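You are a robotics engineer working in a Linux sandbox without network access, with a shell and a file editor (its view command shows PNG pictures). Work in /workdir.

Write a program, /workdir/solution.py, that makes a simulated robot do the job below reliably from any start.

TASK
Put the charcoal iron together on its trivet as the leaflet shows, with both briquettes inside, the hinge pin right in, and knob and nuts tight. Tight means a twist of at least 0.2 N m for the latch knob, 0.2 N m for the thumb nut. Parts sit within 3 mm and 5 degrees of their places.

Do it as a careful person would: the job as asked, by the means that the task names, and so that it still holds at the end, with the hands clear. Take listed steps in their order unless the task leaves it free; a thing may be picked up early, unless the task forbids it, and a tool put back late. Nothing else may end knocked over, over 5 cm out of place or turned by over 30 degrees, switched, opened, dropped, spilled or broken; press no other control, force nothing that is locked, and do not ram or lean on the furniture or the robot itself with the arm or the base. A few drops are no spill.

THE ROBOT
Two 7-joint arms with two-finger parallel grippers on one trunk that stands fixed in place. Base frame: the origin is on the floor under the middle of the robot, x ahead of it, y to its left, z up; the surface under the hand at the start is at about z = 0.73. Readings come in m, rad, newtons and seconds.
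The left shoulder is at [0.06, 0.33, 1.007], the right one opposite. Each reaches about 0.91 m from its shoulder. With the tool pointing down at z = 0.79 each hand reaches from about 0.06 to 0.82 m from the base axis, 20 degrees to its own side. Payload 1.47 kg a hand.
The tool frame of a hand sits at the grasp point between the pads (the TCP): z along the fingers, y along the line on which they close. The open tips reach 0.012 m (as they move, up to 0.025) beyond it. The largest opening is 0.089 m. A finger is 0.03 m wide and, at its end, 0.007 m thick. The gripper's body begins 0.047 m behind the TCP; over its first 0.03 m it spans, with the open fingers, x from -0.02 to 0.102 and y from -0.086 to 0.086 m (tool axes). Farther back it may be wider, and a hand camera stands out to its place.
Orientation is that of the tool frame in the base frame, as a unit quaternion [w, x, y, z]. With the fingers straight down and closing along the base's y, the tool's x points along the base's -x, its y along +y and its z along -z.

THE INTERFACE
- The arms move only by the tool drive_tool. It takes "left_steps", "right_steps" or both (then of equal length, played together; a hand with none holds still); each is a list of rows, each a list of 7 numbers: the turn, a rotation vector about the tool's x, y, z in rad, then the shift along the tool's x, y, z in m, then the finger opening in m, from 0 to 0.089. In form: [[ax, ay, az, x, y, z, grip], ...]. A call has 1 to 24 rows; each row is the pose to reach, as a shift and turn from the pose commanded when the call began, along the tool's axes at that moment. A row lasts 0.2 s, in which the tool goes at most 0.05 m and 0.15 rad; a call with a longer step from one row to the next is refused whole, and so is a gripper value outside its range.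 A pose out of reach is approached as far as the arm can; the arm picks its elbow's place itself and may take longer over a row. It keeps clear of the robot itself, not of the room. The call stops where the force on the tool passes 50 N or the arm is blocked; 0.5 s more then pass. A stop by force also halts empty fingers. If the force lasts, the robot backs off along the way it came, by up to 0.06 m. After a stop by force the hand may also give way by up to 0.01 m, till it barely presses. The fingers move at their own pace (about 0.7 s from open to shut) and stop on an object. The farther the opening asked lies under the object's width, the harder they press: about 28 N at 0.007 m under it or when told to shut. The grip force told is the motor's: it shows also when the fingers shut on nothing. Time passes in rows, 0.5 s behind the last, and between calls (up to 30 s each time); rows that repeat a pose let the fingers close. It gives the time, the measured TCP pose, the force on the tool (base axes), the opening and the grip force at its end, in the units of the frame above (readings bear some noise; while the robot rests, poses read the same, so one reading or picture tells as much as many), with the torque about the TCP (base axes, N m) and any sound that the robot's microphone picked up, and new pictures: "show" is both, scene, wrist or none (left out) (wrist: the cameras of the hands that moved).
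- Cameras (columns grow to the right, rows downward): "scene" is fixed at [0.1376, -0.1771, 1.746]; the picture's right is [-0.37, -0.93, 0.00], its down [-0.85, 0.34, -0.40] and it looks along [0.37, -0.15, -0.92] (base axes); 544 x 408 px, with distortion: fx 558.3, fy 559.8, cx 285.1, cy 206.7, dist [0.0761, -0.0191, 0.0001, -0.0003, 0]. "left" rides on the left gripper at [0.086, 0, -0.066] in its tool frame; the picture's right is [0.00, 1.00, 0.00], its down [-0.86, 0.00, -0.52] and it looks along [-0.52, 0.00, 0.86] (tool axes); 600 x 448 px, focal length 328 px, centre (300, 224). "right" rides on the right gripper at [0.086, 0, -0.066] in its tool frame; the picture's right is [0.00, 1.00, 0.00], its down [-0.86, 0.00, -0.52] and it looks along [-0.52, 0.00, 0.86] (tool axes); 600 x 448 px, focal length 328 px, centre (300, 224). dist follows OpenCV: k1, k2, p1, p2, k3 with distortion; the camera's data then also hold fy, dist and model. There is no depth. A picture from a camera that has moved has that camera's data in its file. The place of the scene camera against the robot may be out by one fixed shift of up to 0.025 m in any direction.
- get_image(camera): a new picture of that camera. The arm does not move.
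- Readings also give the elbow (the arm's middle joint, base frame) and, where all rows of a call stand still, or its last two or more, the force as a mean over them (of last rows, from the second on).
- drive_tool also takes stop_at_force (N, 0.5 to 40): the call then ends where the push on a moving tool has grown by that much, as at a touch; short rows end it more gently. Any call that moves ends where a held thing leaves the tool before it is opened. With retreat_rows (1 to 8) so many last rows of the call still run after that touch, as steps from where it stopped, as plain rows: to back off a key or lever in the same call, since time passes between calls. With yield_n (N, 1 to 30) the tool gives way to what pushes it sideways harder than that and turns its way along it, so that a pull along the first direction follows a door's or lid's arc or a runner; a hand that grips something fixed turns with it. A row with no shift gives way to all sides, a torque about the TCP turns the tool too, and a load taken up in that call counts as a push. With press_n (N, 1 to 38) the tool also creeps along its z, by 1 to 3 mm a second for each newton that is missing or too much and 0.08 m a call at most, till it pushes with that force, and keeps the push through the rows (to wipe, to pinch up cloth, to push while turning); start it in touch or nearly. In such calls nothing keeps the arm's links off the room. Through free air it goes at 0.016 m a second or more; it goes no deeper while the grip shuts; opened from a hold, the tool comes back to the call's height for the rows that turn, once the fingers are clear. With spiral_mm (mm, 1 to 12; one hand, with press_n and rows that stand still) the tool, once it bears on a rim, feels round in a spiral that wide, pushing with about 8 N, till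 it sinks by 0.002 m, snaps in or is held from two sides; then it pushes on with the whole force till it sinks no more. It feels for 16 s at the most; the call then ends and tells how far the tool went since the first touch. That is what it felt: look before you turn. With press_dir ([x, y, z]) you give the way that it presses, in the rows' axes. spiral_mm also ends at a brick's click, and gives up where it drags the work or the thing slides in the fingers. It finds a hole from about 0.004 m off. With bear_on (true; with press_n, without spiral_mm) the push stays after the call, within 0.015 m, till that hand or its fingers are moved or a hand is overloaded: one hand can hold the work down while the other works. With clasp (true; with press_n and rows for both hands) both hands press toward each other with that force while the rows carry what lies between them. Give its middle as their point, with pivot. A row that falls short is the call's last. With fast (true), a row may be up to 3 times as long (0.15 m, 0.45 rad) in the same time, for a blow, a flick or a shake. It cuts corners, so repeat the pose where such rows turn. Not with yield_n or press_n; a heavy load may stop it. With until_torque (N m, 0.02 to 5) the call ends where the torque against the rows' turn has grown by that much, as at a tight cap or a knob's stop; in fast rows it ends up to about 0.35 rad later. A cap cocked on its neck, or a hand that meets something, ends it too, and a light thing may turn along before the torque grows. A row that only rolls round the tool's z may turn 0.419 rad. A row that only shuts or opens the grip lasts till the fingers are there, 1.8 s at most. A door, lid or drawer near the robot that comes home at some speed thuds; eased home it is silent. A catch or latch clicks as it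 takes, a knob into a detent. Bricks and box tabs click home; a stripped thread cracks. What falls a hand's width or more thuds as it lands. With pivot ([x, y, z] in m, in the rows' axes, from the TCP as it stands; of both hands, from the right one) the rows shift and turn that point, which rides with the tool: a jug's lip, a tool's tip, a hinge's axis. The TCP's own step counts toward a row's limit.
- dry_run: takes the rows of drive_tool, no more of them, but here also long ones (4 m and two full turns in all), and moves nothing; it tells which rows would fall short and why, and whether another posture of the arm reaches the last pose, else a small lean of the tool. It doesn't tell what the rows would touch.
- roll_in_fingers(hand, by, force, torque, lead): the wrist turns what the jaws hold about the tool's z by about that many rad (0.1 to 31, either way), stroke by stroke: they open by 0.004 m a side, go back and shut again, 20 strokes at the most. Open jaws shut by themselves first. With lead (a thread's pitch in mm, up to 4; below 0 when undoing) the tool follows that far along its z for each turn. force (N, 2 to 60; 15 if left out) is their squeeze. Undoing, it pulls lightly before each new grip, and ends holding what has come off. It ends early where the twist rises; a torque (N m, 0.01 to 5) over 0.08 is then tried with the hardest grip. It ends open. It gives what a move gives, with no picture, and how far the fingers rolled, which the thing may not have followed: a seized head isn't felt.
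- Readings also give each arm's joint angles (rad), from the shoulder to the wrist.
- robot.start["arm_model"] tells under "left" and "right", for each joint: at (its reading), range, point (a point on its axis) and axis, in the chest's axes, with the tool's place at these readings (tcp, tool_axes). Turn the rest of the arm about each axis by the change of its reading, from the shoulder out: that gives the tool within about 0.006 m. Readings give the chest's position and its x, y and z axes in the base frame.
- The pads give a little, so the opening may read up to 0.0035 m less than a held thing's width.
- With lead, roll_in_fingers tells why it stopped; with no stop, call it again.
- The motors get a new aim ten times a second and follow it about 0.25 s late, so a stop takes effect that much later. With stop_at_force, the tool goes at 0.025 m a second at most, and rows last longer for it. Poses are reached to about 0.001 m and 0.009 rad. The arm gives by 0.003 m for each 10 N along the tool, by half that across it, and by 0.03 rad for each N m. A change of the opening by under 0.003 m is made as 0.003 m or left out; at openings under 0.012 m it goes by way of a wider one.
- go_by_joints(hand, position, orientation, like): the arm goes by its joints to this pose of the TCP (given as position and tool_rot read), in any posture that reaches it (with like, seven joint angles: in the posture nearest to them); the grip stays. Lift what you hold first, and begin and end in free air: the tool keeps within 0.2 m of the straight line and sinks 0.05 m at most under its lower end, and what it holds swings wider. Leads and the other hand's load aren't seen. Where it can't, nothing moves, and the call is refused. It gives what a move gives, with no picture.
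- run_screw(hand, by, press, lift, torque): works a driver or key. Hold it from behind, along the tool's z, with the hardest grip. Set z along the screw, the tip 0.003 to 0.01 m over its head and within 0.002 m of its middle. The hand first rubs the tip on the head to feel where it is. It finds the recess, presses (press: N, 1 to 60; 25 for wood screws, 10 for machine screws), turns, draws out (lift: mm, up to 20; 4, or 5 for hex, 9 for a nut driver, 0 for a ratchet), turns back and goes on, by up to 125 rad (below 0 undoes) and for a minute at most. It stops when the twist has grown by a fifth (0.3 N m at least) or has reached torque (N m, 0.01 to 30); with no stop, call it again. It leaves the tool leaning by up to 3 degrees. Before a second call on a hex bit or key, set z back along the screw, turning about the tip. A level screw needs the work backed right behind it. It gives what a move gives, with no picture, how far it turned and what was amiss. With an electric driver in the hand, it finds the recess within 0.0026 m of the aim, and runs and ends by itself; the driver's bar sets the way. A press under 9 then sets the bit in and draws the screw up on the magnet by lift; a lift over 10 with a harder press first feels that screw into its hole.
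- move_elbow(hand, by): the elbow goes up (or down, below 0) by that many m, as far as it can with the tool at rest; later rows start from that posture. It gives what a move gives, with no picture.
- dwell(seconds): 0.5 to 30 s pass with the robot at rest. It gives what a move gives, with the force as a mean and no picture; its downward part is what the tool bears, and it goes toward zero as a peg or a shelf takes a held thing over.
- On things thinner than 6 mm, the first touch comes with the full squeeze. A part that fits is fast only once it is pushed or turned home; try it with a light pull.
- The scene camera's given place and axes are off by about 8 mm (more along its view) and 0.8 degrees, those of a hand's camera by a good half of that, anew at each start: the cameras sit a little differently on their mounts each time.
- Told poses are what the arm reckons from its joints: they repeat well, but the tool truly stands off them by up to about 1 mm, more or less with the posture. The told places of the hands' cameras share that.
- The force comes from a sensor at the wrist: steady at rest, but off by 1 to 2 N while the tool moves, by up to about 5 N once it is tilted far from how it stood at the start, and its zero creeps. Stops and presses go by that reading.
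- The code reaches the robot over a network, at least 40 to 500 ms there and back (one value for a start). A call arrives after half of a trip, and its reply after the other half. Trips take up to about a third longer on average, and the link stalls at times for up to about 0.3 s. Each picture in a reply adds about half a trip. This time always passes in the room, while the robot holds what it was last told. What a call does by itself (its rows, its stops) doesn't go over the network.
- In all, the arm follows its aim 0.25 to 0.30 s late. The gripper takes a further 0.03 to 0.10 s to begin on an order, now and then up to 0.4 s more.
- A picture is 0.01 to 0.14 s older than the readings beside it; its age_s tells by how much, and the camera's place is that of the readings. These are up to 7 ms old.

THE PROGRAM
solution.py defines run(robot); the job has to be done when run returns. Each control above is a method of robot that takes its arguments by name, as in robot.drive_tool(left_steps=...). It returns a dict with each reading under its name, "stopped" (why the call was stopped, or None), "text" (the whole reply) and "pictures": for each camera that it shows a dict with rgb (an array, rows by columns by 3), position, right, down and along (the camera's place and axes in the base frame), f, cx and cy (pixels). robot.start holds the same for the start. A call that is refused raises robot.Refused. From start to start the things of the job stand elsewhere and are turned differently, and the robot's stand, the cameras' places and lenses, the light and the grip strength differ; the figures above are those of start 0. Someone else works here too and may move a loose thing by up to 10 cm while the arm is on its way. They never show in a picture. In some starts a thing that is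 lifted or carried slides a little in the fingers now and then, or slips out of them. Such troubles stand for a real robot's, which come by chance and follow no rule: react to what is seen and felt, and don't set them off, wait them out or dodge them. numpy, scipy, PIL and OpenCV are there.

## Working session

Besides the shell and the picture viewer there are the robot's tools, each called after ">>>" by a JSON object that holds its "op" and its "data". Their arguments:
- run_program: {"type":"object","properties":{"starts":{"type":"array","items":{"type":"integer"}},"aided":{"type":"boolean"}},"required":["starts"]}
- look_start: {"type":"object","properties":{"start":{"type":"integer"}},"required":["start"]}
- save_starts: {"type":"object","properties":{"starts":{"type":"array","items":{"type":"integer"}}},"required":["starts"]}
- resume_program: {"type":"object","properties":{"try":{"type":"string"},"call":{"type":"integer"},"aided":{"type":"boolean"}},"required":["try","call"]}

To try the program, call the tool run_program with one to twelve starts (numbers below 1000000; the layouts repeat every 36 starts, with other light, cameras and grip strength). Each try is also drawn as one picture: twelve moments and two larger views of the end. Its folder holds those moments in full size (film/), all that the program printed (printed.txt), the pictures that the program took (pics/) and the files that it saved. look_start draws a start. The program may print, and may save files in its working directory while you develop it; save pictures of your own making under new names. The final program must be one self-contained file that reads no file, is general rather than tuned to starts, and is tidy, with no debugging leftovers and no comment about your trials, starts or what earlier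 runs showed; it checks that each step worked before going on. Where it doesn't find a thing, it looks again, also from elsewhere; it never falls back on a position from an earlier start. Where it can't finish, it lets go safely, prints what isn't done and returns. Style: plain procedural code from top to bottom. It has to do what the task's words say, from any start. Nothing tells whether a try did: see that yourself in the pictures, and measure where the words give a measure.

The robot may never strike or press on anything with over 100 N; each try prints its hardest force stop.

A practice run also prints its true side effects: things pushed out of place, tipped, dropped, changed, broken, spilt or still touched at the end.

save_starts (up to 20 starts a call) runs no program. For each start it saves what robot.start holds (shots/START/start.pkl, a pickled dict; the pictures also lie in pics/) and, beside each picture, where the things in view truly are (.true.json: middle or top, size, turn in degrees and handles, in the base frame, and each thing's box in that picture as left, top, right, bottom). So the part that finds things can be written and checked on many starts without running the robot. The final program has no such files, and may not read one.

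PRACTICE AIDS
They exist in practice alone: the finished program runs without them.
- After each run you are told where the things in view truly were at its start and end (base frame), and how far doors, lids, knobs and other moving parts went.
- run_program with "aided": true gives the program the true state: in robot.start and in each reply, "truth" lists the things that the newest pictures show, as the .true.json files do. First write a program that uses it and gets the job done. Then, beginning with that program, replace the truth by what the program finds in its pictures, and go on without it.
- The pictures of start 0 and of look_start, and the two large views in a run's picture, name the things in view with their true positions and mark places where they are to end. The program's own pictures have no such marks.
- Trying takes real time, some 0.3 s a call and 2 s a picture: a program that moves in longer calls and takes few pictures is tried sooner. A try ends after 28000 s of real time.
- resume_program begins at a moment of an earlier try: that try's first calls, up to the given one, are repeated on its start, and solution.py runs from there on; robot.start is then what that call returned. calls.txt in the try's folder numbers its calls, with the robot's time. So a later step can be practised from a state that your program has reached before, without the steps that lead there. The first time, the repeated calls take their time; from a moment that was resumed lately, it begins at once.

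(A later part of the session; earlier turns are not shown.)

```bash
cd /workdir && cat src/8_grips.py
```

```text
# ------------------------------------------------------------------ taking parts up and setting them down

# at: the spot between the pads; depth: how far the tips go past it; wide: the opening on the way to it;
# turns and leans: of the tool against the part, with which the part can go straight into its place;
# spare: turns that only do for setting it down; rolls: tilts that the closing pads undo;
# sway: the tilt from which it rights itself when let go; weight: in N, where that matters.
GRIPS = {
    'grate': dict(at=(-6.6, 0, 36), depth=10, width=5, wide=24, turns=(0, 180), leans=(-26, 10), rolls=(7, 14), weight=4),
    'briquette': dict(at=(0, 0, 28), depth=7, width=34, wide=50, turns=range(30, 360, 60), leans=(-5, 5), spare=range(0, 360, 60), sway=14),
    'lid': dict(at=(75.9, 0, 21), depth=7, width=11, wide=30, turns=(0, 180), leans=(-17, 9), rolls=(6, 12), weight=8),
    'pin': dict(at=(-21, 0, 0), depth=5.5, width=17, wide=34, turns=(180,), leans=(-5, 5), spare=(0,), rolls=(15,), sway=7),
    'knob': dict(at=(0, 0, 10), depth=7, width=24, wide=40, turns=range(30, 360, 60), leans=(-3.5, 3.5), spare=range(0, 360, 60), sway=14),
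    'pillar': dict(at=(0, 0, 46), depth=10, width=17, wide=34, turns=range(0, 360, 15), leans=(-26, 26)),
    'handle': dict(at=(0, 0, 13), depth=6, width=28, wide=42, turns=(0, 180), leans=(-17, 17), rolls=(9, 18, 27)),
    'nut': dict(at=(0, 0, 9), depth=6, width=26, wide=40, turns=range(0, 360, 15), leans=(-3.5, 3.5), sway=14),
}
LEANS = [0] + [side * lean for lean in (8, 16, 25, 35, 45, 60, 75, 90, 125, 135, 145) for side in (-1, 1)]


def ready_to_place(name, hold):
    """Whether a part that lies so in the fingers can go into its place without a new grip."""
    grip = GRIPS[name]
    lean = -np.degrees(np.arctan2(hold[0, 2], -hold[2, 2]))
    square = any(abs(wrap(yaw_of(inverse(hold)) - turn)) < 8 for turn in grip['turns'])
    return square and grip['leans'][0] <= lean <= grip['leans'][1] and abs(hold[1, 2]) < 0.1 and abs(apply(hold, grip['at'])[0]) < 4.5


def landing(name, hold):
    """How a part that is so held can be left on the table, upright or else on its side.

    Returns a cost, the pose in which to let it go and the pose in which it will come to rest.
    """
    grip, options = GRIPS[name], [(np.inf, None, None)]
    sides, sway = (0, 90, -90) if ON_ITS_SIDE in KINDS[name][2] else (0,), grip.get('sway', 0)
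    for side, off in itertools.product(sides, range(-sway, sway + 1, 7)):
        pose = resting(name, (side + off) * hold[1, :3], STATE['table'])
        tool = pose @ inverse(hold)
        drop = max(STATE['table'] + 2 - apply(tool, hand_hull(grip['width'], grip['wide'])['points'])[:, 2].min(), 0)
        if tilt_of(tool) > 118 and drop < 4:
            cost = abs(side) / 9 + 0.1 * abs(off) + 0.5 * drop + 0.02 * (180 - tilt_of(tool))
            options.append((cost, moved(z=drop) @ pose, resting(name, side * hold[1, :3], STATE['table'])))
    return min(options, key=lambda option: option[0])


def spun_like(name, pose, model):
    """Of the poses in which the part looks the same, the one nearest to the model pose."""
    period = KINDS[name][1]
    return pose @ turned(z=period * round(heading((inverse(pose) @ model)[:3, 0]) / period))


def grip_options(thing):
    """The grips that point more down than sideways and lead somewhere, as (cost, (tool pose, hold))."""
    name, grip, options = thing['name'], GRIPS[thing['name']], []
    flips = [np.eye(4)] + [moved(z=2 * middle_of(name, np.eye(4))[2]) @ turned(x=180)] * (name in ('pillar', 'briquette', 'handle'))
    rolls = [0] + [side * roll for roll in grip.get('rolls', ()) for side in (1, -1)]
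    offsets = [(0.4 * less + 0.1 * abs(aside), aside, moved(aside, 0, grip['depth'] - less - finger_reach(grip['width'])))
               for less in (0, 2, 4, 7) if less < grip['depth'] - 1 for aside in (0, -6, 6, -11, 11)]
    for lean, turn in itertools.product(LEANS, (*grip['turns'], *grip.get('spare', ()))):
        square = pointing_down(grip['at'], turn, lean)
        frames = [(roll, thing['pose'] @ flip @ square @ turned(x=roll)) for flip in flips for roll in rolls]
        frames = [(roll, frame) for roll, frame in frames if frame[2, 2] < -0.45]
        if frames:
            ready, detour = ready_to_place(name, inverse(square)), 5 + landing(name, inverse(square @ moved(z=-finger_reach(0))))[0]
        for roll, frame in frames:
            tried = sum(length(turn_of(frame @ inverse(other))) < 25 for other in thing.get('tried', ()))
            options += [(cost + 0.06 * abs(lean) + 0.2 * abs(roll) + 4 * tried + (0 if ready and not aside else detour),
                         (frame @ offset, inverse(square @ offset))) for cost, aside, offset in offsets]
    return options


def plan_grip(thing):
    """The best grip: the tool's pose in the part's frame, and the part's pose in the tool's once it is held."""
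    name = thing['name']
    hull = hand_hull(GRIPS[name]['width'], GRIPS[name]['wide'])

    def further(option):
        tool, hold = option
        cost = strain(tool, hull)
        for back in (0, 40, 90):
            cost += crowding(tool @ moved(z=-back), hull, [thing]) if cost < np.inf else 0
        return cost if cost == np.inf or ready_to_place(name, hold) or landing(name, hold)[1] is not None else np.inf

    best = cheapest(grip_options(thing), further)
    if best is None:
        raise Setback('there is no way to grip it')
    return inverse(thing['pose']) @ best[0], best[1]


def sight(thing, views):
    """Fit a loose part afresh; it counts as lost if the newest picture doesn't show it there."""
    name, views = thing['name'], block_views(views)
    pose, _ = refined(name, thing['pose'], views, 2.5)
    if support(name, pose, views[-1:]) < 0.3 * thing['score'] or not colour_suits(name, pose, views[-1:]):
        thing['lost'] = True
        raise Setback("it isn't where it was")
    thing['pose'] = spun_like(name, pose, thing['pose'])


def pick_up(thing):
    grip, views = GRIPS[thing['name']], []
    for _ in range(3):
        in_part, hold = plan_grip(thing)
        planned = thing['pose'] @ in_part
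        travel(aloft(planned @ moved(y=50 * np.sign(planned[1, 1] + 1e-6), z=-115)), grip['wide'])
        views.append(take_view())
        sight(thing, views)
        travel(thing['pose'] @ in_part @ moved(z=-90))
        views.append(take_view())
        sight(thing, views)
        change = inverse(planned) @ thing['pose'] @ in_part
        if length(change[:3, 3]) < 4 and length(turn_of(change)) < 5:
            break
    thing.setdefault('tried', []).append(planned)
    short = feel(within_bounds(thing['pose'] @ in_part @ moved(z=-40)), 4)
    if not short:
        views.append(take_view())
        sight(thing, views)
        move(within_bounds(thing['pose'] @ in_part @ moved(z=-32)))
        short = feel(thing['pose'] @ in_part, 3, 3)
    if short > 3:
        back_off(45)
        raise Setback('the hand met something')
    if short:
        back_off(1)
    error = (inverse(tool_pose()) @ thing['pose'] @ in_part)[:3, 3]
    if not -4 < set_grip(0) - grip['width'] < 6.5:
        let_go(grip['wide'], 45)
        raise Setback("the fingers didn't close on it")
    hold = moved(error[0], 0, error[2]) @ hold
    STATE.update(held=thing, hold=hold, gripped=hold)
    thing['tried'] = []
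    if feel(within_bounds(moved(z=20) @ STATE['aim']), 6 + grip.get('weight', 0)):
        let_go(grip['wide'], 45)
        raise Setback("it doesn't lift")


def back_off(distance):
    move(within_bounds(STATE['aim'] @ moved(z=-distance)), step=15)


def let_go(width, distance):
    if STATE['held']:
        STATE['held']['pose'] = tool_pose() @ STATE['hold']
    STATE['held'] = None
    set_grip(width)
    back_off(distance)


def measure_hold(views):
    """See how the held part lies in the fingers, and return by how much that has changed.

    The part is taken to have slid only if the pictures clearly say so.
    """
    name, views = STATE['held']['name'], [dict(view, tool=np.eye(4), blockers=()) for view in views]
    firm = fit(name, STATE['gripped'], views, (0.6, 0.15, 0.15, 0.05, 0.25, 0.15))
    slid = max((fit(name, STATE['hold'], views, (2 * k, 0.2, 2 * k, 0.1, 4 * k, 0.3)) for k in (1, 2.5)),
               key=lambda hold: support(name, hold, views))
    if support(name, slid, views) > 1.12 * support(name, firm, views) + 0.03:
        STATE['gripped'] = firm = slid
    change, STATE['hold'] = apply(firm, SHAPES[name]['points']) - apply(STATE['hold'], SHAPES[name]['points']), firm
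    return length(change).max()


def set_down():
    """Leave the held part on a free spot of the table, upright if it can be."""
    part, name = STATE['held'], STATE['held']['name']
    hull, area = hand_hull(GRIPS[name]['width'], GRIPS[name]['wide']), STATE['area'][:, 0]
    others, options = np.vstack([points_of(thing)[:, :2] for thing in known()]), []
    _, release, rest = landing(name, STATE['hold'])
    if release is None:
        raise Setback("it can't be set down")
    for x, y in itertools.product(*(np.arange(low, high, 25) for low, high in zip(area.min(axis=0), area.max(axis=0)))):
        room = length(others - (x, y)).min() - radius_of(name) * (0.6 if name in ('lid', 'grate') else 1)
        inside, spot = cv2.pointPolygonTest(STATE['area'], (x, y), True), [(x, y, STATE['table'] + 4)]
        if room > 12 and inside > 10 and all(distance_to(SHAPES[thing['name']], apply(inverse(thing['pose']), spot)) > 0 for thing in known()):
            cost = 0.05 * max(60 - room, 0) + 0.05 * max(50 - inside, 0) + 0.002 * length(STATE['aim'][:2, 3] - (x, y))
            options += [(cost, moved(x, y) @ turned(z=turn)) for turn in range(0, 360, 30)]

    def further(place):
        tool = place @ release @ inverse(STATE['hold'])
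        cost = strain(tool, hull) + max(80 - stretch(tool), 0) / 20 + max(50 - wall_gap(tool, hull), 0) / 10
        for pose, shape in ((tool, hull), (tool @ moved(z=-45), hull), (moved(z=40) @ tool, hull), (place @ release, SHAPES[name])):
            cost += crowding(pose, shape) if cost < np.inf else 0
        return cost

    place = cheapest(options, further)
    if place is None:
        raise Setback('there is no room to set it down')
    tool = place @ release @ inverse(STATE['hold'])
    travel(moved(z=12) @ tool)
    feel(moved(z=-6) @ tool, 2, 1)
    shift(0.5 * UP)
    let_go(GRIPS[name]['wide'], 45)
    part['pose'] = place @ rest


def fetch(name):
    """Get a part of this kind into the fingers, lying so that it can go into its place."""
    for _ in range(5):
        if not STATE['held']:
            if lacking(name):
                search()
            if not loose(name):
                raise Setback("it isn't to be seen")
            pick_up(min(loose(name), key=lambda thing: len(thing.get('tried', ()))))
        measure_hold([take_view()])
        if ready_to_place(name, STATE['hold']):
            return
        set_down()
    raise Setback("it won't lie straight in the fingers")
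```

```bash
cd /workdir && cat src/9_job.py
```

```text
# ------------------------------------------------------------------ putting parts in their places

SNUG, TIGHT, FIRM, PITCH = 0.2, 0.23, 0.3, 1.0


def seat_of(step):
    return thing_named(step['base'])['pose'] @ step['seat']


def yaw_for(step):
    return heading(thing_named(step['base'])['pose'][:3, 0]) + step['yaw']


def tool_at(step, rise=0.0):
    """The tool pose at which the held part stands that far over its place."""
    wanted = pointing_down((0, 0, 0), yaw_for(step)) @ STATE['hold']
    return moved(z=rise) @ spun_like(step['name'], seat_of(step), wanted) @ inverse(STATE['hold'])


def sight_iron(name, views):
    """Fit the body or the lid afresh, with whatever else stands in the pictures' way."""
    thing = thing_named(name)
    others = [(SHAPES[other['name']], other['pose']) for other in known() if other.get('placed') and other is not thing]
    views = [dict(view, blockers=view['blockers'] + others) for view in views]
    near, far = (fit(name, thing['pose'], views, (doubt, doubt, 0.4, 0.01, 0.01, 0.5 * doubt)) for doubt in (1.5, 6))
    pose = far if support(name, far, views) > 1.2 * support(name, near, views) + 0.05 else near
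    score = support(name, pose, views)
    if score > 0.15 * STATE['clarity']:
        change = pose @ inverse(thing['pose'])
        for other in known():
            if other.get('placed') or other['name'] in ('body', 'trivet'):
                other['pose'] = change @ other['pose']
    return score


def hover(step, start):
    """Bring the held part to where its way in starts, measuring the iron and the hold on the way."""
    for _ in range(3):
        views = []
        for pose in sorted((aloft(aloft(start()) @ moved(y=side)) for side in (55, -55)), key=lambda pose: length((pose - STATE['aim'])[:2, 3])):
            travel(pose)
            views.append(take_view())
        measure_hold(views)
        sight_iron(step['base'], views)
        if not ready_to_place(step['name'], STATE['hold']):
            raise Setback('it has slid in the fingers')
        travel(moved(z=10) @ start())
        views.append(take_view())
        sight_iron(step['base'], views)
        if measure_hold(views[-1:]) < 2:
            return


def work_in(start, goal, limit, row, pitch, tries, slack=0.8):
    """Feel the held part along a line, trying a spiral of offsets wherever it catches; returns how far short it stays."""
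    way, whole = unit(goal[:3, 3] - start[:3, 3]), length(goal[:3, 3] - start[:3, 3])
    across = unit(np.cross(way, (0.3, 0.5, 0.8)))
    centre, best, count = np.zeros(3), 0.0, 0
    while count < tries:
        offset = centre + pitch * np.sqrt(count) * (np.cos(2.4 * count) * across + np.sin(2.4 * count) * np.cross(way, across))
        move(moved(*offset + max(best - 2.5, 0) * way) @ start)
        stopped = move(moved(*offset) @ goal, step=row, stop_at_force=limit)
        gone = (tool_pose()[:3, 3] - start[:3, 3]) @ way
        if not stopped or gone > whole - slack:
            return 0.0
        if gone > best + 2:
            centre, count = offset, 0
        best, count = max(best, gone), count + 1
        shift((max(best - 2.5, 0) - gone) * way, rest=0)
    return whole - best


def find_hole(step, depth):
    """Get the held part over the end of its stud or rod and that far down it."""
    hover(step, lambda: tool_at(step, step['entry']))
    if work_in(tool_at(step, step['entry'] + 3), tool_at(step, step['entry'] - depth), 1.2, 0.4, 0.5, 22):
        raise Setback("its hole wasn't found")


def lower(step, limit, row, tries):
    """Let the held part down from where it is; returns how far over its place it stays."""
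    goal = moved(z=tool_at(step, -5)[2, 3] - STATE['aim'][2, 3]) @ STATE['aim']
    work_in(STATE['aim'], goal, limit, row, 0.3, tries, slack=6.8)
    feel(moved(z=goal[2, 3] - STATE['aim'][2, 3]) @ STATE['aim'], min(limit, 3), 0.8)
    return tool_pose()[2, 3] - tool_at(step)[2, 3]


def lay_inside(step):
    hover(step, lambda: tool_at(step, step['entry']))
    move(tool_at(step, step['entry']))
    if abs(lower(step, 3, 2, 9)) > 4:
        raise Setback("it doesn't come down on its place")
    let_go(step['release'], 10)


def close_lid(step):
    find_hole(step, 5)
    if abs(lower(step, 2.5, 0.8, 9)) > 2.5:
        raise Setback("it doesn't come down on its place")
    let_go(step['release'], 10)


def slip_on(step):
    """Slide a part down its rod; if it binds on the way, let it go and press it down with the finger tips."""
    find_hole(step, 5)
    part, high = STATE['held'], lower(step, 7, 2.5, 4)
    let_go(step['release'], 10)
    if high > 2:
        top = apply(seat_of(step), (0, 0, SHAPES[step['name']]['points'][:, 2].max()))
        touch = pointing_down(top + finger_reach(13) * UP, yaw_of(STATE['aim']))
        shift((touch[2, 3] + high + 8 - STATE['aim'][2, 3]) * UP, step=15)
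        STATE['width'] = 13
        move(moved(z=high + 8) @ touch, rest=2)
        high = feel(moved(z=-4) @ touch, 8, 2) - 4
        shift(15 * UP)
        part['pose'] = moved(z=high) @ seat_of(step)
    if abs(high) > 3.5:
        raise Setback("it doesn't come down on its place")


def push_pin(step):
    """Start the pin through the lugs, then push it home by its head with the edge of one finger."""
    def drawn_back(distance):
        return moved(*-distance * along) @ tool_at(step)

    along, width = seat_of(step)[:3, 0], GRIPS['pin']['width'] + 6
    hover(step, lambda: drawn_back(54))
    front = 16 - STATE['hold'][0, 3]
    if work_in(drawn_back(52), drawn_back(27 + front), 2.5, 0.8, 0.6, 14) > 8:
        move(drawn_back(56), step=3)
        raise Setback("it doesn't go into the lugs")
    pin, seat = STATE['held'], seat_of(step)
    pin['pose'], STATE['held'] = tool_pose() @ STATE['hold'], None
    set_grip(width)
    home = seat @ pointing_down((-18 - 15.7, width / 2 + 4.6, finger_reach(width) - 5), 180)
    behind = moved(*((pin['pose'] - seat)[:3, 3] @ along - 5) * along) @ home
    shift((behind - STATE['aim'])[:3, 3] @ along * along, step=8)
    move(behind)
    for limit in (2.5, 4.0, 8.0):
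        feel(moved(*6 * along) @ home, limit, 0.7)
        out = (home - tool_pose())[:3, 3] @ along
        if out < 1 and limit > 3:
            break
    shift(-8 * along)
    pin['pose'] = moved(*-out * along) @ seat
    if not -4.5 < out < 2:
        raise Setback("it doesn't go home")


def tight(twists):
    """Whether the twists read show that it is firm, or else tight and turned on till the fingers slip."""
    return max(twists, default=0) > (TIGHT if len(twists) > 20 else FIRM)


def turn_home(step, rest_twist, twists):
    """Turn the gripped knob or nut to the end of a stroke; once it is snug, go by small steps and note the twist at each."""
    def left():
        return wrap(yaw_of(STATE['aim']) - yaw_for(step)) + step['stroke']

    poses = rolls(STATE['aim'], left())
    if drive(poses + poses[-1:], anchored=True, until_torque=SNUG):
        while left() > -10 and not tight(twists):
            drive([STATE['aim'] @ turned(z=3)] * 3, anchored=True)
            twists.append(twist() - rest_twist)


def screw_on(step):
    """Start a knob or nut on its thread, then run it down and tighten it in strokes."""
    find_hole(step, 4.2)
    rest_twist, twists = twist(), []
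    feel(moved(z=-6) @ STATE['aim'], 3, 0.4)
    axis, rise = (tool_pose() @ STATE['hold'])[:2, 3], tool_pose()[2, 3] - tool_at(step)[2, 3]
    STATE['held']['pose'], STATE['held'] = seat_of(step), None
    shift(-0.8 * UP, anchored=True)
    for turns in np.arange(0, 10, step['stroke'] / 360):
        before = tool_pose()
        turn_home(step, rest_twist, twists)
        if tight(twists):
            let_go(step['release'], 10)
            if rise - turns * PITCH > 3:
                raise Setback('it binds before it is down')
            return
        swing = turned(z=yaw_of(tool_pose()) - yaw_of(before))[:2, :2]
        axis += 0.3 * (np.linalg.solve(np.eye(2) - swing, tool_pose()[:2, 3] - swing @ before[:2, 3]) - axis)
        grip = pointing_down((*axis, seat_of(step)[2, 3] + 3 + finger_reach(opening())), yaw_of(STATE['aim']) + step['stroke'])
        poses = [STATE['aim']] + rolls(STATE['aim'], -step['stroke']) + [grip]
        drive(poses, [step['release']] * len(poses))
        rest_twist = twist()
        drive([STATE['aim'], moved(z=-0.6) @ STATE['aim']], [0, 0], anchored=True)
        if opening() < 0.8 * GRIPS[step['name']]['width']:
            break
    let_go(step['release'], 10)
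    raise Setback("it doesn't come tight")


STEPS = [
    dict(name='grate', way=lay_inside, base='body', seat=moved(80.4, 0, 12), yaw=180, entry=64, release=16),
    *[dict(name='briquette', way=lay_inside, base='body', seat=moved(x, 0, 23), yaw=210, entry=52, release=39) for x in (32, 114)],
    dict(name='lid', way=close_lid, base='body', seat=moved(0, 0, 66), yaw=0, entry=16, release=28),
    dict(name='pin', way=push_pin, base='body', seat=moved(HINGE_X, -22.5, HINGE_Z) @ turned(z=90), yaw=270),
    dict(name='knob', way=screw_on, base='body', seat=moved(STUD_X, 0, 77), yaw=210, entry=11.5, release=36, stroke=60),
    *[dict(name='pillar', way=slip_on, base='lid', seat=moved(x, 0, LID_TOP), yaw=270, entry=94.5, release=30) for x in ROD_XS],
    dict(name='handle', way=slip_on, base='lid', seat=moved(75, 0, 67), yaw=180, entry=38.5, release=40),
    *[dict(name='nut', way=screw_on, base='lid', seat=moved(x, 0, 93), yaw=330, entry=12.5, release=38, stroke=120) for x in ROD_XS],
]


def carry_out(step):
    for _ in range(8):
        try:
            fetch(step['name'])
            part = STATE['held']
            step['way'](step)
            part.update(placed=True, pose=spun_like(step['name'], seat_of(step), part['pose']))
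            return True
        except Setback as setback:
            print(f"{step['name']}: {setback}")
    return False


def withdraw():
    """Put down what the hand still holds and lift the hand clear."""
    try:
        if STATE['held']:
            set_down()
        travel(aloft(moved(z=max(STATE['table'] + 280 - STATE['aim'][2, 3], 0)) @ STATE['aim']))
    except Setback as setback:
        print(f'withdrawing the hand: {setback}')


def run(robot):
    begin(robot)
    left = list(STEPS)
    try:
        survey()
        while left and carry_out(left[0]):
            left.pop(0)
    except Setback as setback:
        print(setback)
    withdraw()
    print('not done: ' + ', '.join(step['name'] for step in left) if left else 'done')
```

```bash
cd /workdir && cat src/6_finding.py src/1_geometry.py
```

```text
# ------------------------------------------------------------------ finding the parts

# For each kind: how many there are, the turn after which it looks the same, and the tilts in which it may also lie.
PROPPED = [(x, y, 0) for x in (-24, -12, 0, 12, 24) for y in (-18, -9, 0, 9, 18) if 0 < abs(x) / 12 + abs(y) / 9 < 3]
ON_ITS_SIDE = (0, 90, 0)
KINDS = {
    'body': (1, 360, []),
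    'board': (1, 360, []),
    'lid': (1, 360, PROPPED),
    'grate': (1, 360, PROPPED),
    'handle': (1, 180, [(0, 9, 0), (0, 20, 0), (20, 0, 0), (90, 0, 0)]),
    'briquette': (2, 60, [(0, 20, 0), (0, 70, 0), ON_ITS_SIDE]),
    'pillar': (2, 1, [(0, 72, 0), ON_ITS_SIDE]),
    'knob': (1, 60, [(0, 25, 0), (0, 62, 0), ON_ITS_SIDE, (0, 118, 0)]),
    'pin': (1, 360, [(0, -14, 0), (0, 14, 0)]),
    'nut': (2, 1, [(0, 25, 0), (0, 50, 0), ON_ITS_SIDE, (0, 155, 0), (0, 180, 0)]),
}
PERCHES = {'body': (12, 69), 'grate': (11,), 'lid': (LID_TOP,), 'handle': (26,)}
WORKSPACE = (180, -760), (880, 200)
TRIVET_TOP, BOARD_TOP, FOUND = 17.0, 8.0, 0.43


def thing_named(name):
    return next(thing for thing in STATE['things'] if thing['name'] == name)


def radius_of(name):
    return length(SHAPES[name]['points'] - middle_of(name, np.eye(4))).max()


def floors_for(name):
    return [STATE['table'] + rise for rise in ([TRIVET_TOP] if name == 'body' else [0] if radius_of(name) > 75 else [0, BOARD_TOP])]


def resting(name, tilt, floor):
    """The pose of a part that lies so tilted on a floor, with its middle over the origin."""
    points = apply(turned(*tilt), SHAPES[name]['points'])
    return moved(*-points.mean(axis=0)[:2], floor - min(points[:, 2].min(), 0)) @ turned(*tilt)


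def shows(view, name, pose):
    return in_frame(view, pixels_of(view, middle_of(name, in_camera(view, pose))), -30)


def refined(name, pose, views, doubt=1.5):
    """Fit a part freely and as standing level on a floor; the level fit holds unless the free one is clearly better."""
    views = [view for view in views if shows(view, name, pose)]
    if not views:
        return pose, 0.0
    sway = min(120 / radius_of(name), 6) if tilt_of(pose) < 1 else 5
    pose = fit(name, pose, views, (doubt, doubt, 2, sway, sway, 1.5 * doubt + sway))
    score = support(name, pose, views)
    middle = middle_of(name, pose)
    level = min((moved(*middle[:2]) @ turned(z=heading(pose[:3, 0])) @ resting(name, (0, 0, 0), floor) for floor in floors_for(name)),
                key=lambda level: abs(middle_of(name, level)[2] - middle[2]))
    if tilt_of(pose) < min(360 / radius_of(name), 18) and abs(middle_of(name, level)[2] - middle[2]) < 4:
        level = fit(name, level, views, (0.7, 0.7, 0.2, 0.01, 0.01, 0.5 * sway), sweeps=(0.7,))
        if support(name, level, views) > 0.85 * score:
            pose = level
    if KINDS[name][1] == 1 and 10 < tilt_of(pose) < 170:
        pose = pose @ turned(z=heading(-pose[2, :2]))
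    sunken = name != 'body' and apply(pose, SHAPES[name]['points'])[:, 2].min() < STATE['table'] - 3
    return pose, score * (0.5 if sunken or not colour_suits(name, pose, views) else 1.0)


def candidates(name, views, volumes, tilt, floors, taken=()):
    count, period, _ = KINDS[name]
    volume = volumes[int(radius_of(name) > 50)]
    step = np.degrees(2 * volume['cell'] / radius_of(name))
    rests = [(resting(name, tilt, floor), np.arange(0, 360 if tilt[1] % 180 or tilt[0] else period, step)) for floor in floors]
    fits = [refined(name, pose, views) for pose in likely_poses(volume, name, rests, count + (2 if any(tilt) else 4), taken)]
    return [dict(name=name, pose=pose, score=score) for pose, score in fits]


def points_of(thing):
    return apply(thing['pose'], SHAPES[thing['name']]['points'])


def overlap(one, other):
    """Whether much of one thing would lie inside the other."""
    points = apply(inverse(other['pose']), points_of(one))
    return (distance_to(SHAPES[other['name']], (2 * points + points.mean(axis=0)) / 3) < 0).mean() > 0.2


def known():
    return [thing for thing in STATE['things'] if not thing.get('lost') and thing is not STATE['held']]


def lacking(name):
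    return KINDS[name][0] - sum(thing['name'] == name and not thing.get('lost') for thing in STATE['things'])


def block_views(views):
    """Let the large things hide from the views what lies behind them."""
    large = [(SHAPES[thing['name']], thing['pose']) for thing in known() if thing['name'] in ('body', 'lid')]
    return [dict(view, blockers=view['blockers'] + large) for view in views]


def adopt(found, least):
    """Add the best of the things found to those known, as far as they are lacking and there is room for them."""
    for thing in sorted(found, key=lambda thing: -thing['score']):
        if lacking(thing['name']) and thing['score'] > least * STATE['clarity'] and not any(overlap(thing, other) for other in known()):
            lost = [other for other in STATE['things'] if other.get('lost') and other['name'] == thing['name']]
            if lost:
                lost[0].update(thing, lost=False)
            else:
                STATE['things'].append(thing)


def find_lacking(views, volumes, names, any_way, floors=None):
    """Search for the lacking things of these kinds, standing upright or lying in any way, on the table or on other floors."""
    taken = [] if floors else [points_of(thing)[:, :2] for thing in known() if thing['name'] not in ('board', 'trivet')]
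    found = [thing for name in names if lacking(name) for tilt in [(0, 0, 0)] + KINDS[name][2] * any_way
             for thing in candidates(name, block_views(views), volumes, tilt, floors or floors_for(name), taken)]
    adopt(found, FOUND if any_way else FOUND + 0.15)


def find_anywhere(views):
    """Check the loose parts against the views, then search the table and the tops of things for those that are lacking."""
    for thing in known():
        showing = [view for view in views if shows(view, thing['name'], thing['pose'])]
        if thing['name'] in GRIPS and not thing.get('placed') and len(showing) > 2:
            pose, score = refined(thing['name'], thing['pose'], block_views(showing))
            thing.update(dict(lost=True) if score < 0.55 * thing['score'] else dict(pose=pose))
    find_lacking(views, volumes_for(views, *WORKSPACE), GRIPS, True)
    for thing in known():
        if thing['name'] in PERCHES and any(map(lacking, GRIPS)):
            spots = points_of(thing)[:, :2]
            floors = [thing['pose'][2, 3] + rise for rise in PERCHES[thing['name']]]
            find_lacking(views, volumes_for(views, spots.min(axis=0) - 50, spots.max(axis=0) + 50), GRIPS, True, floors)


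def volumes_for(views, low, high):
    edges = [level_edges(view) for view in views]
    return [edge_volume(views, edges, low, high, cell) for cell in (1.5, 3.0)]


def table_side(volume, beyond):
    """The y of the table's right edge: the first long line along x past the things on it."""
    lines = -volume_level(volume, STATE['table'])[0][100:-100, 100:-100].mean(axis=1)
    ys = volume['low'][1] + volume['cell'] * np.arange(len(lines))
    peaks = (lines > np.roll(lines, 1)) & (lines >= np.roll(lines, -1)) & (lines > 0.6 * lines[ys < beyond].max()) & (ys < beyond)
    return ys[peaks].max()


def find_body(views):
    STATE['table colour'] = np.median(np.vstack([view['rgb'][:280:4, ::4].reshape(-1, 3) for view in views]), axis=0)
    floors = STATE['table'] + TRIVET_TOP + np.arange(-16, 17, 8)
    adopt(candidates('body', views, volumes_for(views, *WORKSPACE), (0, 0, 0), floors), FOUND)


def take_stock(views):
    """Learn the table and what lies on it round the iron's body."""
    body = thing_named('body')
    STATE.update(table=body['pose'][2, 3] - TRIVET_TOP, clarity=min(body['score'], 1.0))
    STATE['things'].append(dict(name='trivet', pose=body['pose']))
    volumes = volumes_for(views, *WORKSPACE)
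    for names, any_way in ((list(KINDS)[:5], False), (GRIPS, False), (GRIPS, True)):
        find_lacking(views, volumes, names, any_way)
    STATE['area'] = cv2.convexHull(np.float32(np.vstack([points_of(thing) for thing in known()])[:, :2]))
    STATE['side'] = table_side(volumes[0], min(points_of(thing)[:, 1].mean() for thing in known()) - 8)
"""Puts the charcoal iron together with the right arm and its hand camera.

Lengths are in mm and angles in degrees; a pose is a 4 x 4 matrix.
"""
import functools
import itertools

import cv2
import numpy as np
from scipy.spatial.transform import Rotation

STATE = {}
UP = np.array([0.0, 0.0, 1.0])


# ------------------------------------------------------------------ geometry

def pose_of(position=(0, 0, 0), turn=(0, 0, 0)):
    pose = np.eye(4)
    pose[:3, :3] = Rotation.from_rotvec(np.radians(turn)).as_matrix()
    pose[:3, 3] = position
    return pose


def moved(x=0.0, y=0.0, z=0.0):
    return pose_of((x, y, z))


def turned(x=0.0, y=0.0, z=0.0):
    return pose_of(turn=(x, y, z))


def inverse(pose):
    return np.linalg.inv(pose)


def apply(pose, points):
    return np.asarray(points, float) @ pose[:3, :3].T + pose[:3, 3]


def turn_of(pose):
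    return np.degrees(Rotation.from_matrix(pose[:3, :3]).as_rotvec())


def length(vectors):
    return np.linalg.norm(vectors, axis=-1)


def unit(vectors):
    return vectors / (length(vectors)[..., None] + 1e-12)


def heading(vector):
    return np.degrees(np.arctan2(vector[1], vector[0]))


def wrap(angle, period=360.0):
    return (angle + period / 2) % period - period / 2


def tilt_of(pose):
    return np.degrees(np.arccos(np.clip(pose[2, 2], -1, 1)))


# ------------------------------------------------------------------ shapes

def ring(radius, z, corners=16, x=0.0):
    angles = (np.arange(corners) + 0.5) * 2 * np.pi / corners
    return np.c_[x + radius * np.cos(angles), radius * np.sin(angles), np.full(corners, float(z))]


def lathe(profile, corners=16, x=0.0):
    return np.array([ring(radius, z, corners, x) for radius, z in profile])


def outline(stations, z):
    """A convex outline, symmetric about x, from (x, half width) pairs."""
    side = [(x, -half, z) for x, half in stations]
    return np.array(side + [(x, -y, z) for x, y, _ in side[::-1] if y], float)


def block(xs, ys, zs):
    return np.array([[(xs[0], ys[0], z), (xs[1], ys[0], z), (xs[1], ys[1], z), (xs[0], ys[1], z)] for z in zs], float)


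def shape_of(lofts, spacing):
    """Edge samples and convex pieces of a thing given as stacks of rings; a lone ring is a mark on a face."""
    edges, pieces = [], []
    for rings in lofts:
        rings = np.array(rings, float, ndmin=3)
        onward = np.roll(rings, -1, axis=1)
        axis = unit(np.cross(rings[0], onward[0]).sum(axis=0))
        sides = unit(np.cross(onward[1:] - rings[:-1], rings[1:] - onward[:-1]))
        cap = np.broadcast_to(axis, rings[:1].shape)
        faces = np.concatenate([-cap, sides, cap])
        edges.append(np.stack([rings, onward, faces[:-1], faces[1:]], axis=2).reshape(-1, 4, 3))
        edges.append(np.stack([rings[:-1], rings[1:], np.roll(sides, 1, axis=1), sides], axis=2).reshape(-1, 4, 3))
        for low, high, normals in zip(rings[:-1], rings[1:], sides):
            if (high[0] - low[0]) @ axis > 0.1:
                normals, anchors = np.vstack([normals, -axis, axis]), np.vstack([low, low[0], high[0]])
                pieces.append((np.c_[normals, -(normals * anchors).sum(axis=1)], np.vstack([low, high])))
    first, last, one, other = np.concatenate(edges).transpose(1, 0, 2)
    counts = np.round(length(last - first) / spacing + 0.3).astype(int)
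    owner = np.repeat(np.arange(len(counts)), counts)
    share = np.concatenate([(np.arange(count) + 0.5) / count for count in counts if count])
    return dict(points=first[owner] + share[:, None] * (last - first)[owner], tangents=unit(last - first)[owner],
                one=one[owner], other=other[owner], corners=[corners for _, corners in pieces],
                planes=np.vstack([planes for planes, _ in pieces]),
                starts=np.cumsum([0] + [len(planes) for planes, _ in pieces[:-1]]))


def hidden(shape, points, eye):
    """Which of the points the shape hides from the eye, all in the shape's frame."""
    normals, offsets = shape['planes'][:, :3], shape['planes'][:, 3]
    outside = points @ normals.T + offsets + 0.15
    rate = unit(eye - points) @ normals.T
    crossing = -outside / np.where(abs(rate) < 1e-9, 1e-9, rate)
    enter = np.maximum.reduceat(np.where(rate <= -1e-9, crossing, 0.0), shape['starts'], axis=1)
    leave = np.minimum.reduceat(np.where(rate > -1e-9, crossing, 1e9), shape['starts'], axis=1)
    return (np.maximum(enter, 0) < leave).any(axis=1)


def visible_edges(shape, eye):
    """Indices of the samples on outlines and creases that an eye in the shape's frame sees."""
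    sight = eye - shape['points']
    one, other = (sight * shape['one']).sum(axis=1) > 0, (sight * shape['other']).sum(axis=1) > 0
    crease = (shape['one'] * shape['other']).sum(axis=1) < 0.75
    found = np.flatnonzero((one != other) | (one & crease))
    return found[~hidden(shape, shape['points'][found], eye)]


def distance_to(shape, points):
    """Roughly how far the points lie outside the shape, in its frame."""
    outside = points @ shape['planes'][:, :3].T + shape['planes'][:, 3]
    return np.maximum.reduceat(outside, shape['starts'], axis=1).min(axis=1)
```

```bash
cd /workdir && cat dev/log.py dev/kin.py tools/build.py tools/ed.py tools/plans.py tools/env.py; cat tools/st.sh; ls tools runs shots
```

```text
# ---- dev hook
import pickle, sys, time, traceback, copy, os
np.set_printoptions(suppress=True, linewidth=200, precision=1)
_TR, _MV, _V, _N = open('trace.txt', 'w'), open('moves.txt', 'w'), [], [0]
_NAMES = {'charcoal iron body': 'body', 'iron lid': 'lid', 'fire grate': 'grate', 'charcoal briquette': 'briquette', 'wooden handle': 'handle', 'hinge pin': 'pin', 'latch knob': 'knob', 'thumb nut': 'nut', 'handle pillar': 'pillar'}
_MID = dict(body=(87.5, 0, 44.5), lid=(87.5, 0, 53), grate=(0, 0, 24), briquette=(0, 0, 18), handle=(0, 0, 13), pin=(14.5, 0, 0), knob=(0, 0, 15.5), nut=(0, 0, 7), pillar=(0, 0, 28))
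_T = {}
def log(*a):
    print('%4d %5.0f' % (_N[0], STATE['reply']['time']), *a, file=_TR, flush=True)
def _ps(P):
    return '%s y%.1f t%.1f' % (P[:3, 3], heading(P[:3, 0]), tilt_of(P))
def _ts(P):
    return '%s y%.1f t%.1f' % (P[:3, 3], yaw_of(P) % 360, 180 - tilt_of(P))
def _err(name, pose):
    c = apply(pose, _MID.get(name, (0, 0, 0)))
    ts = [t for t in _T.get('now') or [] if _NAMES.get(t['name']) == name]
    if not ts: return ''
    t = min(ts, key=lambda t: length(1000 * np.array(t['centre']) - c))
    return 'err %s dy%.1f truetilt %s' % (c - 1000 * np.array(t['centre']), wrap(heading(pose[:3, 0]) - t['yaw'] - dict(pin=90, knob=30).get(name, 0), KINDS[name][1]), t['tilt'])
_call = call
def call(name, **a):
    _N[0] += 1
    r = _call(name, **a)
    if r.get('truth'): _T['now'] = r['truth']
    f, st = sys._getframe(1), []
    while f and f.f_code.co_name != 'run':
        if f.f_code.co_name not in ('w', 'drive', 'carry_out'): st.append(f.f_code.co_name)
        f = f.f_back
    extra = [l for l in r['text'].split('\n') if not l.startswith(('time', 'left', 'right', 'chest', 'pictures', 'truth'))]
    print(_N[0], '%.1f' % r['time'], '/'.join(st[::-1]), len(a.get('right_steps', ())), _ts(tool_pose()), 'F', force(), 'T', r['right_ft_torque'], 'w%.1f' % opening(), r['right_gripper_force'], 'el%.0f/%.0f' % (elbow_swing(), 1000 * r['right_elbow'][1] - max(STATE['side'], -999)), '|'.join(extra)[:200], file=_MV, flush=True)
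    if name == 'move_elbow': log('ELBOW now %.0f' % elbow_swing())
    if r['stopped'] and 'stop_at_force' not in a and 'until_torque' not in a: log('STOPPED', r['stopped'], '/'.join(st[::-1]))
    if 'right' in (r.get('pictures') or {}):
        p = r['pictures']['right']
        _V.append(dict(call=_N[0], stack=st[::-1], tool=tool_pose(), width=opening(), hold=STATE.get('hold'), held=STATE['held'] and STATE['held']['name'], mount=STATE['mount'], truth=r.get('truth'),
                       pic={k: v for k, v in p.items() if k != 'rgb'}, things=copy.deepcopy(STATE['things'])))
    return r
def _wrap(name, before=None, after=None):
    if name not in globals(): return
    f = globals()[name]
    def w(*a, **k):
        b = before and before(*a, **k)
        if b: log(name, b)
        try: r = f(*a, **k)
        except Setback as e:
            if not getattr(e, 'told', 0): log(name, 'SETBACK', e); e.told = 1
            raise
        s = after and after(r, *a, **k)
        if s: log(name, '->', s)
        return r
    globals()[name] = w
def _snap(step):
    pickle.dump(_V, open('views.pkl', 'wb'))
    k = next(i for i, s in enumerate(STEPS) if s is step)
    pickle.dump(dict(state={a: b for a, b in STATE.items() if a not in ('robot', 'reply')}, call=_N[0], step=k), open('state%d.pkl' % k, 'wb'))
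    return '==== %d %s' % (k, step['name'])
def _lean(h): return '%s lean %.1f side %.1f' % (h[:3, 3], -np.degrees(np.arctan2(h[0, 2], -h[2, 2])), np.degrees(h[1, 2]))
_wrap('carry_out', _snap)
_wrap('take_stock', None, lambda r, v: 'table %.1f side %.0f clar %.2f mount %s %s\n' % (STATE['table'], STATE['side'], STATE['clarity'], (inverse(GIVEN_MOUNT) @ STATE['mount'])[:3, 3], turn_of(inverse(GIVEN_MOUNT) @ STATE['mount'])) + '\n'.join('      %s %s %.2f' % (t['name'], _ps(t['pose']), t.get('score', 0)) for t in STATE['things']))
_wrap('plan_grip', None, lambda r, t: '%s tool %s hold %s' % (t['name'], _ts(t['pose'] @ r[0]), _lean(r[1])))
_wrap('sight', None, lambda r, t, v: '%s s%.2f %s' % (_ps(t['pose']), support(t['name'], t['pose'], block_views(v[-1:])), _err(t['name'], t['pose'])))
_wrap('pick_up', None, lambda r, t: 'w%.1f hold %s' % (opening(), _lean(STATE['hold'])))
_wrap('measure_hold', None, lambda r, v: '%s s%.2f %s' % (_lean(STATE['hold']), support(STATE['held']['name'], STATE['hold'], [dict(u, tool=np.eye(4), blockers=()) for u in v]), _err(STATE['held']['name'], tool_pose() @ STATE['hold'])))
_wrap('sight_iron', None, lambda r, n, v: '%s %s s%.2f %s' % (n, _ps(thing_named(n)['pose']), r, _err(n, thing_named(n)['pose'])))
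def _w0(*a, **k): _T['w0'] = _N[0], a[0][:3, 3]
_wrap('work_in', _w0, lambda r, *a, **k: 'short %.1f calls %d moved %s' % (r, _N[0] - _T['w0'][0], tool_pose()[:3, 3] - _T['w0'][1]))
_wrap('lower', None, lambda r, *a, **k: '%.1f' % r)
_wrap('feel', None, lambda r, *a, **k: r and '%.1f F %s' % (r, force()))
_wrap('let_go', lambda *a, **k: 'F %s T %s' % (force(), twist()))
def _s0(): _T['was'] = [t for t in STATE['things'] if t.get('lost')]; return 'for ' + ' '.join(n for n in GRIPS if lacking(n))
_wrap('search', _s0, lambda r: ' '.join('%s %s s%.2f %s' % (t['name'], _ps(t['pose']), t['score'], _err(t['name'], t['pose'])) for t in _T['was'] if not t['lost']) + ' lacking: ' + ' '.join(n for n in GRIPS if lacking(n)))
_wrap('set_down', lambda *a: 'start')
_wrap('confirm', None, lambda r, s, p: '%.1f' % r)
_wrap('turn_home', None, lambda r, s, t0, ts: ts and 'yaw %.0f rest %.2f: %s' % (yaw_of(tool_pose()) % 360, t0, ' '.join('%.2f' % t for t in ts)))
_wrap('screw_on', None, lambda r, s: 'strokes done')
_wrap('withdraw', None, lambda r: STATE['robot'].start.get('truth') and take_view() and 'FINAL ' + ' '.join(_err(t['name'], t['pose']).replace('err', t['name']) for t in STATE['things'] if t.get('placed')))
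import fcntl
cv2.setNumThreads(1)
def _locked(name):
    f = globals()[name]
    def w(*a, **k):
        if _T.get('lock'): return f(*a, **k)
        _T['lock'] = True
        with open('/tmp/heavy%d.lock' % (os.getpid() % 3), 'w') as h:
            fcntl.flock(h, fcntl.LOCK_EX)
            try: return f(*a, **k)
            finally: _T['lock'] = False
    globals()[name] = w
for _n in ('find_body', 'take_stock', 'find_anywhere'): _locked(_n)
_run = run
def run(robot):
    try:
        if 'RESUME' in globals():
            d = pickle.load(open(RESUME, 'rb'))
            STATE.update(d['state'], robot=robot, reply=robot.start); _N[0] = d['call']
            STATE['aim'] = tool_pose()
            globals()['begin'] = globals()['survey'] = lambda *a: None
            _all = list(STEPS)
            _co = globals()['carry_out']
            globals()['carry_out'] = lambda s: True if [i for i, t in enumerate(STEPS) if t is s][0] < d['step'] or [i for i, t in enumerate(STEPS) if t is s][0] >= globals().get('UPTO', 99) else _co(s)
        _run(robot)
    except Exception:
        log(traceback.format_exc()); print(traceback.format_exc()[-600:])
    pickle.dump(_V, open('views.pkl', 'wb'))
    log('END cpu %.0f' % time.process_time())

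def fk(h, q):
    m = S['model'][h]
    R, p = np.eye(3), np.zeros(3)
    pts, axes = [], []
    for a, c, d in zip(np.array(m['axis']), np.array(m['point']), np.asarray(q) - m['at']):
        pts.append(R @ c + p); axes.append(R @ a)
        Q = Rot.from_rotvec(a / np.linalg.norm(a) * d).as_matrix()
        p = p + R @ (c - Q @ c); R = R @ Q
    o = S['chest']
    return R @ m['tcp'] + p + o, R @ np.array(m['tool_axes']).T, np.array(pts) + o, np.array(axes)

def ik(h, p, R, q0):
    lim = np.array(S['model'][h]['range'])
    q = np.array(q0, float)
    for _ in range(120):
        t, T, pts, axes = fk(h, q)
        e = np.r_[p - t, 0.3 * Rot.from_matrix(R @ T.T).as_rotvec()]
        J = np.vstack([np.cross(axes, t - pts).T, 0.3 * axes.T])
        Ji = J.T @ np.linalg.inv(J @ J.T + 4e-4 * np.eye(6))
        pull = np.array([0, 0, -q[2], 0, -q[4], 0, 0]) * 0.2
        dq = Ji @ e + (np.eye(7) - np.linalg.pinv(J) @ J) @ pull
        q = np.clip(q + dq * min(1, 0.3 / (abs(dq).max() + 1e-9)), lim[:, 0] + 0.05, lim[:, 1] - 0.05)
        if np.linalg.norm(e) < 2e-4 and abs(dq).max() < 2e-3: break
    return q, np.linalg.norm(e)

def go(h, p, R):
    best = None
    for q7 in (-2, 0, 2):
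        o = np.array(p) - np.array(S['model'][h]['point'][0])
        az = np.arctan2(o[1], o[0]) * S['model'][h]['axis'][0][2]
        q, e = ik(h, np.array(p), R, [az, 0.1, 0, 1.5, 0, 1.4, q7])
        if best is None or e + 1e-4 * abs(q[6]) < best[0]: best = e + 1e-4 * abs(q[6]), q, e
    if best[2] > 2e-3: print('IK fails', p, best[2]); return None
    x, y, z, w = Rot.from_matrix(R).as_quat()
    try:
        return call('go_by_joints', hand=h, position=[float(v) for v in p], orientation=[w, x, y, z], like=[float(v) for v in best[1]])
    except S['robot'].Refused as e:
        print('refused', e)
import sys, glob
fs = sorted(glob.glob('/workdir/src/*.py')) + ['/workdir/dev/' + f + '.py' for f in sys.argv[1:]]
open('/workdir/solution.py', 'w').write(''.join(open(f).read() for f in fs))
compile(open('/workdir/solution.py').read(), 'solution.py', 'exec')
def sub(f,a,b,n=1):
    s=open(f).read(); assert s.count(a)>=1,(f,a); assert n!=1 or s.count(a)==1,(f,a); open(f,'w').write(s.replace(a,b))
def cut(f,a,b,new):
    s=open(f).read(); i=s.index(a); j=s.index(b,i) if b else len(s); open(f,'w').write(s[:i]+new+s[j:])
exec(open('/workdir/tools/env.py').read())
class R: start=pickle.load(open('shots/0/start.pkl','rb'))
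for s in map(int,sys.argv[1:]):
    begin(R); STATE.update(pickle.load(open(f'tmp/stock{s}.pkl','rb'))); out=[]; t0=time.time()
    for step in STEPS:
        t=loose(step['name'])[0]
        try:
            g,h=plan_grip(t); tool=t['pose']@g; lean=-np.degrees(np.arctan2(h[0,2],-h[2,2])); G=GRIPS[t['name']]
            less=G['depth']-(finger_reach(G['width'])-apply(h,G['at'])[2]); c=crowding(tool,hand_hull(G['width'],G['wide']),[t])
            out.append(f"{t['name'][:3]} y{yaw_of(tool)%360:.0f}"+(f" L{lean:.0f}" if abs(lean)>.5 else '')+(f" T{180-tilt_of(tool):.0f}" if tilt_of(tool)<179 else '')+(f" d-{less:.0f}" if less>.5 else '')+(' IND' if not ready_to_place(t['name'],h) else '')+(f' c{c:.1f}' if c>1 else ''))
        except Setback as e: out.append(t['name']+' NONE')
        t.update(placed=True,pose=thing_named(step['base'])['pose']@step['seat'])
    print(s,f'{time.time()-t0:.0f}s',', '.join(out),flush=True)
import sys, pickle, time; sys.path.insert(0, '/workdir/tools')
from data import *
import glob
for f in sorted(glob.glob('/workdir/src/*.py')): exec(compile(open(f).read(), f, 'exec'))
np.set_printoptions(suppress=True, linewidth=170, precision=2)
NOMINAL = GIVEN_MOUNT; STATE['mount'] = NOMINAL.copy()
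NAMES = {'charcoal iron body': 'body', 'iron lid': 'lid', 'fire grate': 'grate', 'charcoal briquette': 'briquette', 'wooden handle': 'handle', 'hinge pin': 'pin', 'latch knob': 'knob', 'thumb nut': 'nut', 'handle pillar': 'pillar'}
MID = dict(body=(87.5, 0, 44.5), lid=(87.5, 0, 53), grate=(0, 0, 24), briquette=(0, 0, 18), handle=(0, 0, 13), pin=(14.5, 0, 0), knob=(0, 0, 15.5), nut=(0, 0, 7), pillar=(0, 0, 28))
def true_pose(t):
    n = NAMES[t['name']]
    return moved(*(np.array(t['centre']) * 1000)) @ turned(z=t['yaw'] + dict(pin=90, knob=30).get(n, 0)) @ moved(*(-np.array(MID[n])))
def mkview(e, camrot=True):
    tp, tR = e['pose']; T = np.eye(4); T[:3, :3] = tR; T[:3, 3] = np.array(tp) * 1000
    p = e['pic']
    if camrot: T[:3, :3] = np.array([p['right'], p['down'], p['along']]).T @ NOMINAL[:3, :3].T
    T = pose_of(T[:3, 3], turn_of(T))
    v = view_of(p, T, e['w'] * 1000); v['tag'] = e.get('tag'); v['blockers'] = []; return v
def overlay(view, items, scale=3, crop=True, gamma=0.7, pad=15):
    im = cv2.resize((255 * (view['rgb'] / 255.) ** gamma).astype(np.uint8), None, fx=scale, fy=scale, interpolation=cv2.INTER_CUBIC); allp = []
    for shape, cam in items:
        f, px, n = sighted(shape, view, cam); allp.append(px)
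        for p in px: cv2.circle(im, tuple(np.rint(((p + 0.5) * scale - 0.5) * 4).astype(int)), 3, (0, 255, 0), -1, cv2.LINE_AA, 2)
    allp = np.vstack(allp)
    if crop and len(allp):
        a, b = np.maximum(allp.min(0) - pad, 0).astype(int) * scale, (allp.max(0) + pad).astype(int) * scale
        im = im[a[1]:b[1], a[0]:b[0]]
    return im
def incam(view, pose): return inverse(view['tool'] @ STATE['mount']) @ pose
import os, json
def run_views(folder):
    """views of a logged run, by call number"""
    V = pickle.load(open(f'/workdir/runs/{folder}/views.pkl', 'rb'))
    fs = sorted(glob.glob(f'/workdir/runs/{folder}/pics/*_right.png'), key=lambda f: int(os.path.basename(f).split('_')[0]))[1:]
    for k, v in enumerate(V):
        own = f'/workdir/runs/{folder}/v{v["call"]}.png'
        v['file'] = own if os.path.exists(own) else fs[k] if k < len(fs) else None
    return {v['call']: v for v in V}
def as_view(v):
    STATE['mount'] = v['mount']; STATE['things'] = v['things']; STATE['held'] = None
    w = view_of(dict(v['pic'], rgb=cv2.imread(v['file'])[:, :, ::-1].copy()), v['tool'], v['width'])
    w['blockers'] = [(SHAPES[v['held']], v['tool'] @ v['hold'])] if v['held'] else []
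    return w
def truth_of(v, name):
    return [true_pose(t) for t in v['truth'] if NAMES.get(t['name']) == name]
export OMP_NUM_THREADS=1 OPENBLAS_NUM_THREADS=1; (python3 tools/stock.py 0 1 2 3 4 5 > tmp/o1 2>&1 & python3 tools/stock.py 6 7 8 9 10 11 > tmp/o2 2>&1; wait); cat tmp/o1 tmp/o2
runs:
002_start1
003_start0
004_start0
005_start0
006_start0
007_start0
008_start0
009_start0
010_start0
011_start0
012_start0
013_start0
014_start0
015_start0
016_start0
017_start0
018_start0
019_start0
020_start0
021_start0
022_start0
022_start1
022_start10
022_start11
022_start2
022_start3
022_start4
022_start5
022_start6
022_start7
022_start8
022_start9
023_start1
024_start0
025_start0
025_start1
025_start10
025_start11
025_start2
025_start3
025_start4
025_start5
025_start6
025_start7
025_start8
025_start9
026_start1
026_start9
027_start1
027_start9

shots:
0
1
10
11
2
3
4
5
6
7
8
9

tools:
build.py
bundle.py
calib.py
data.py
ed.py
env.py
mont.py
plans.py
rv.py
shapefit.py
st.sh
stock.py
stockerr.py
truths.py
```

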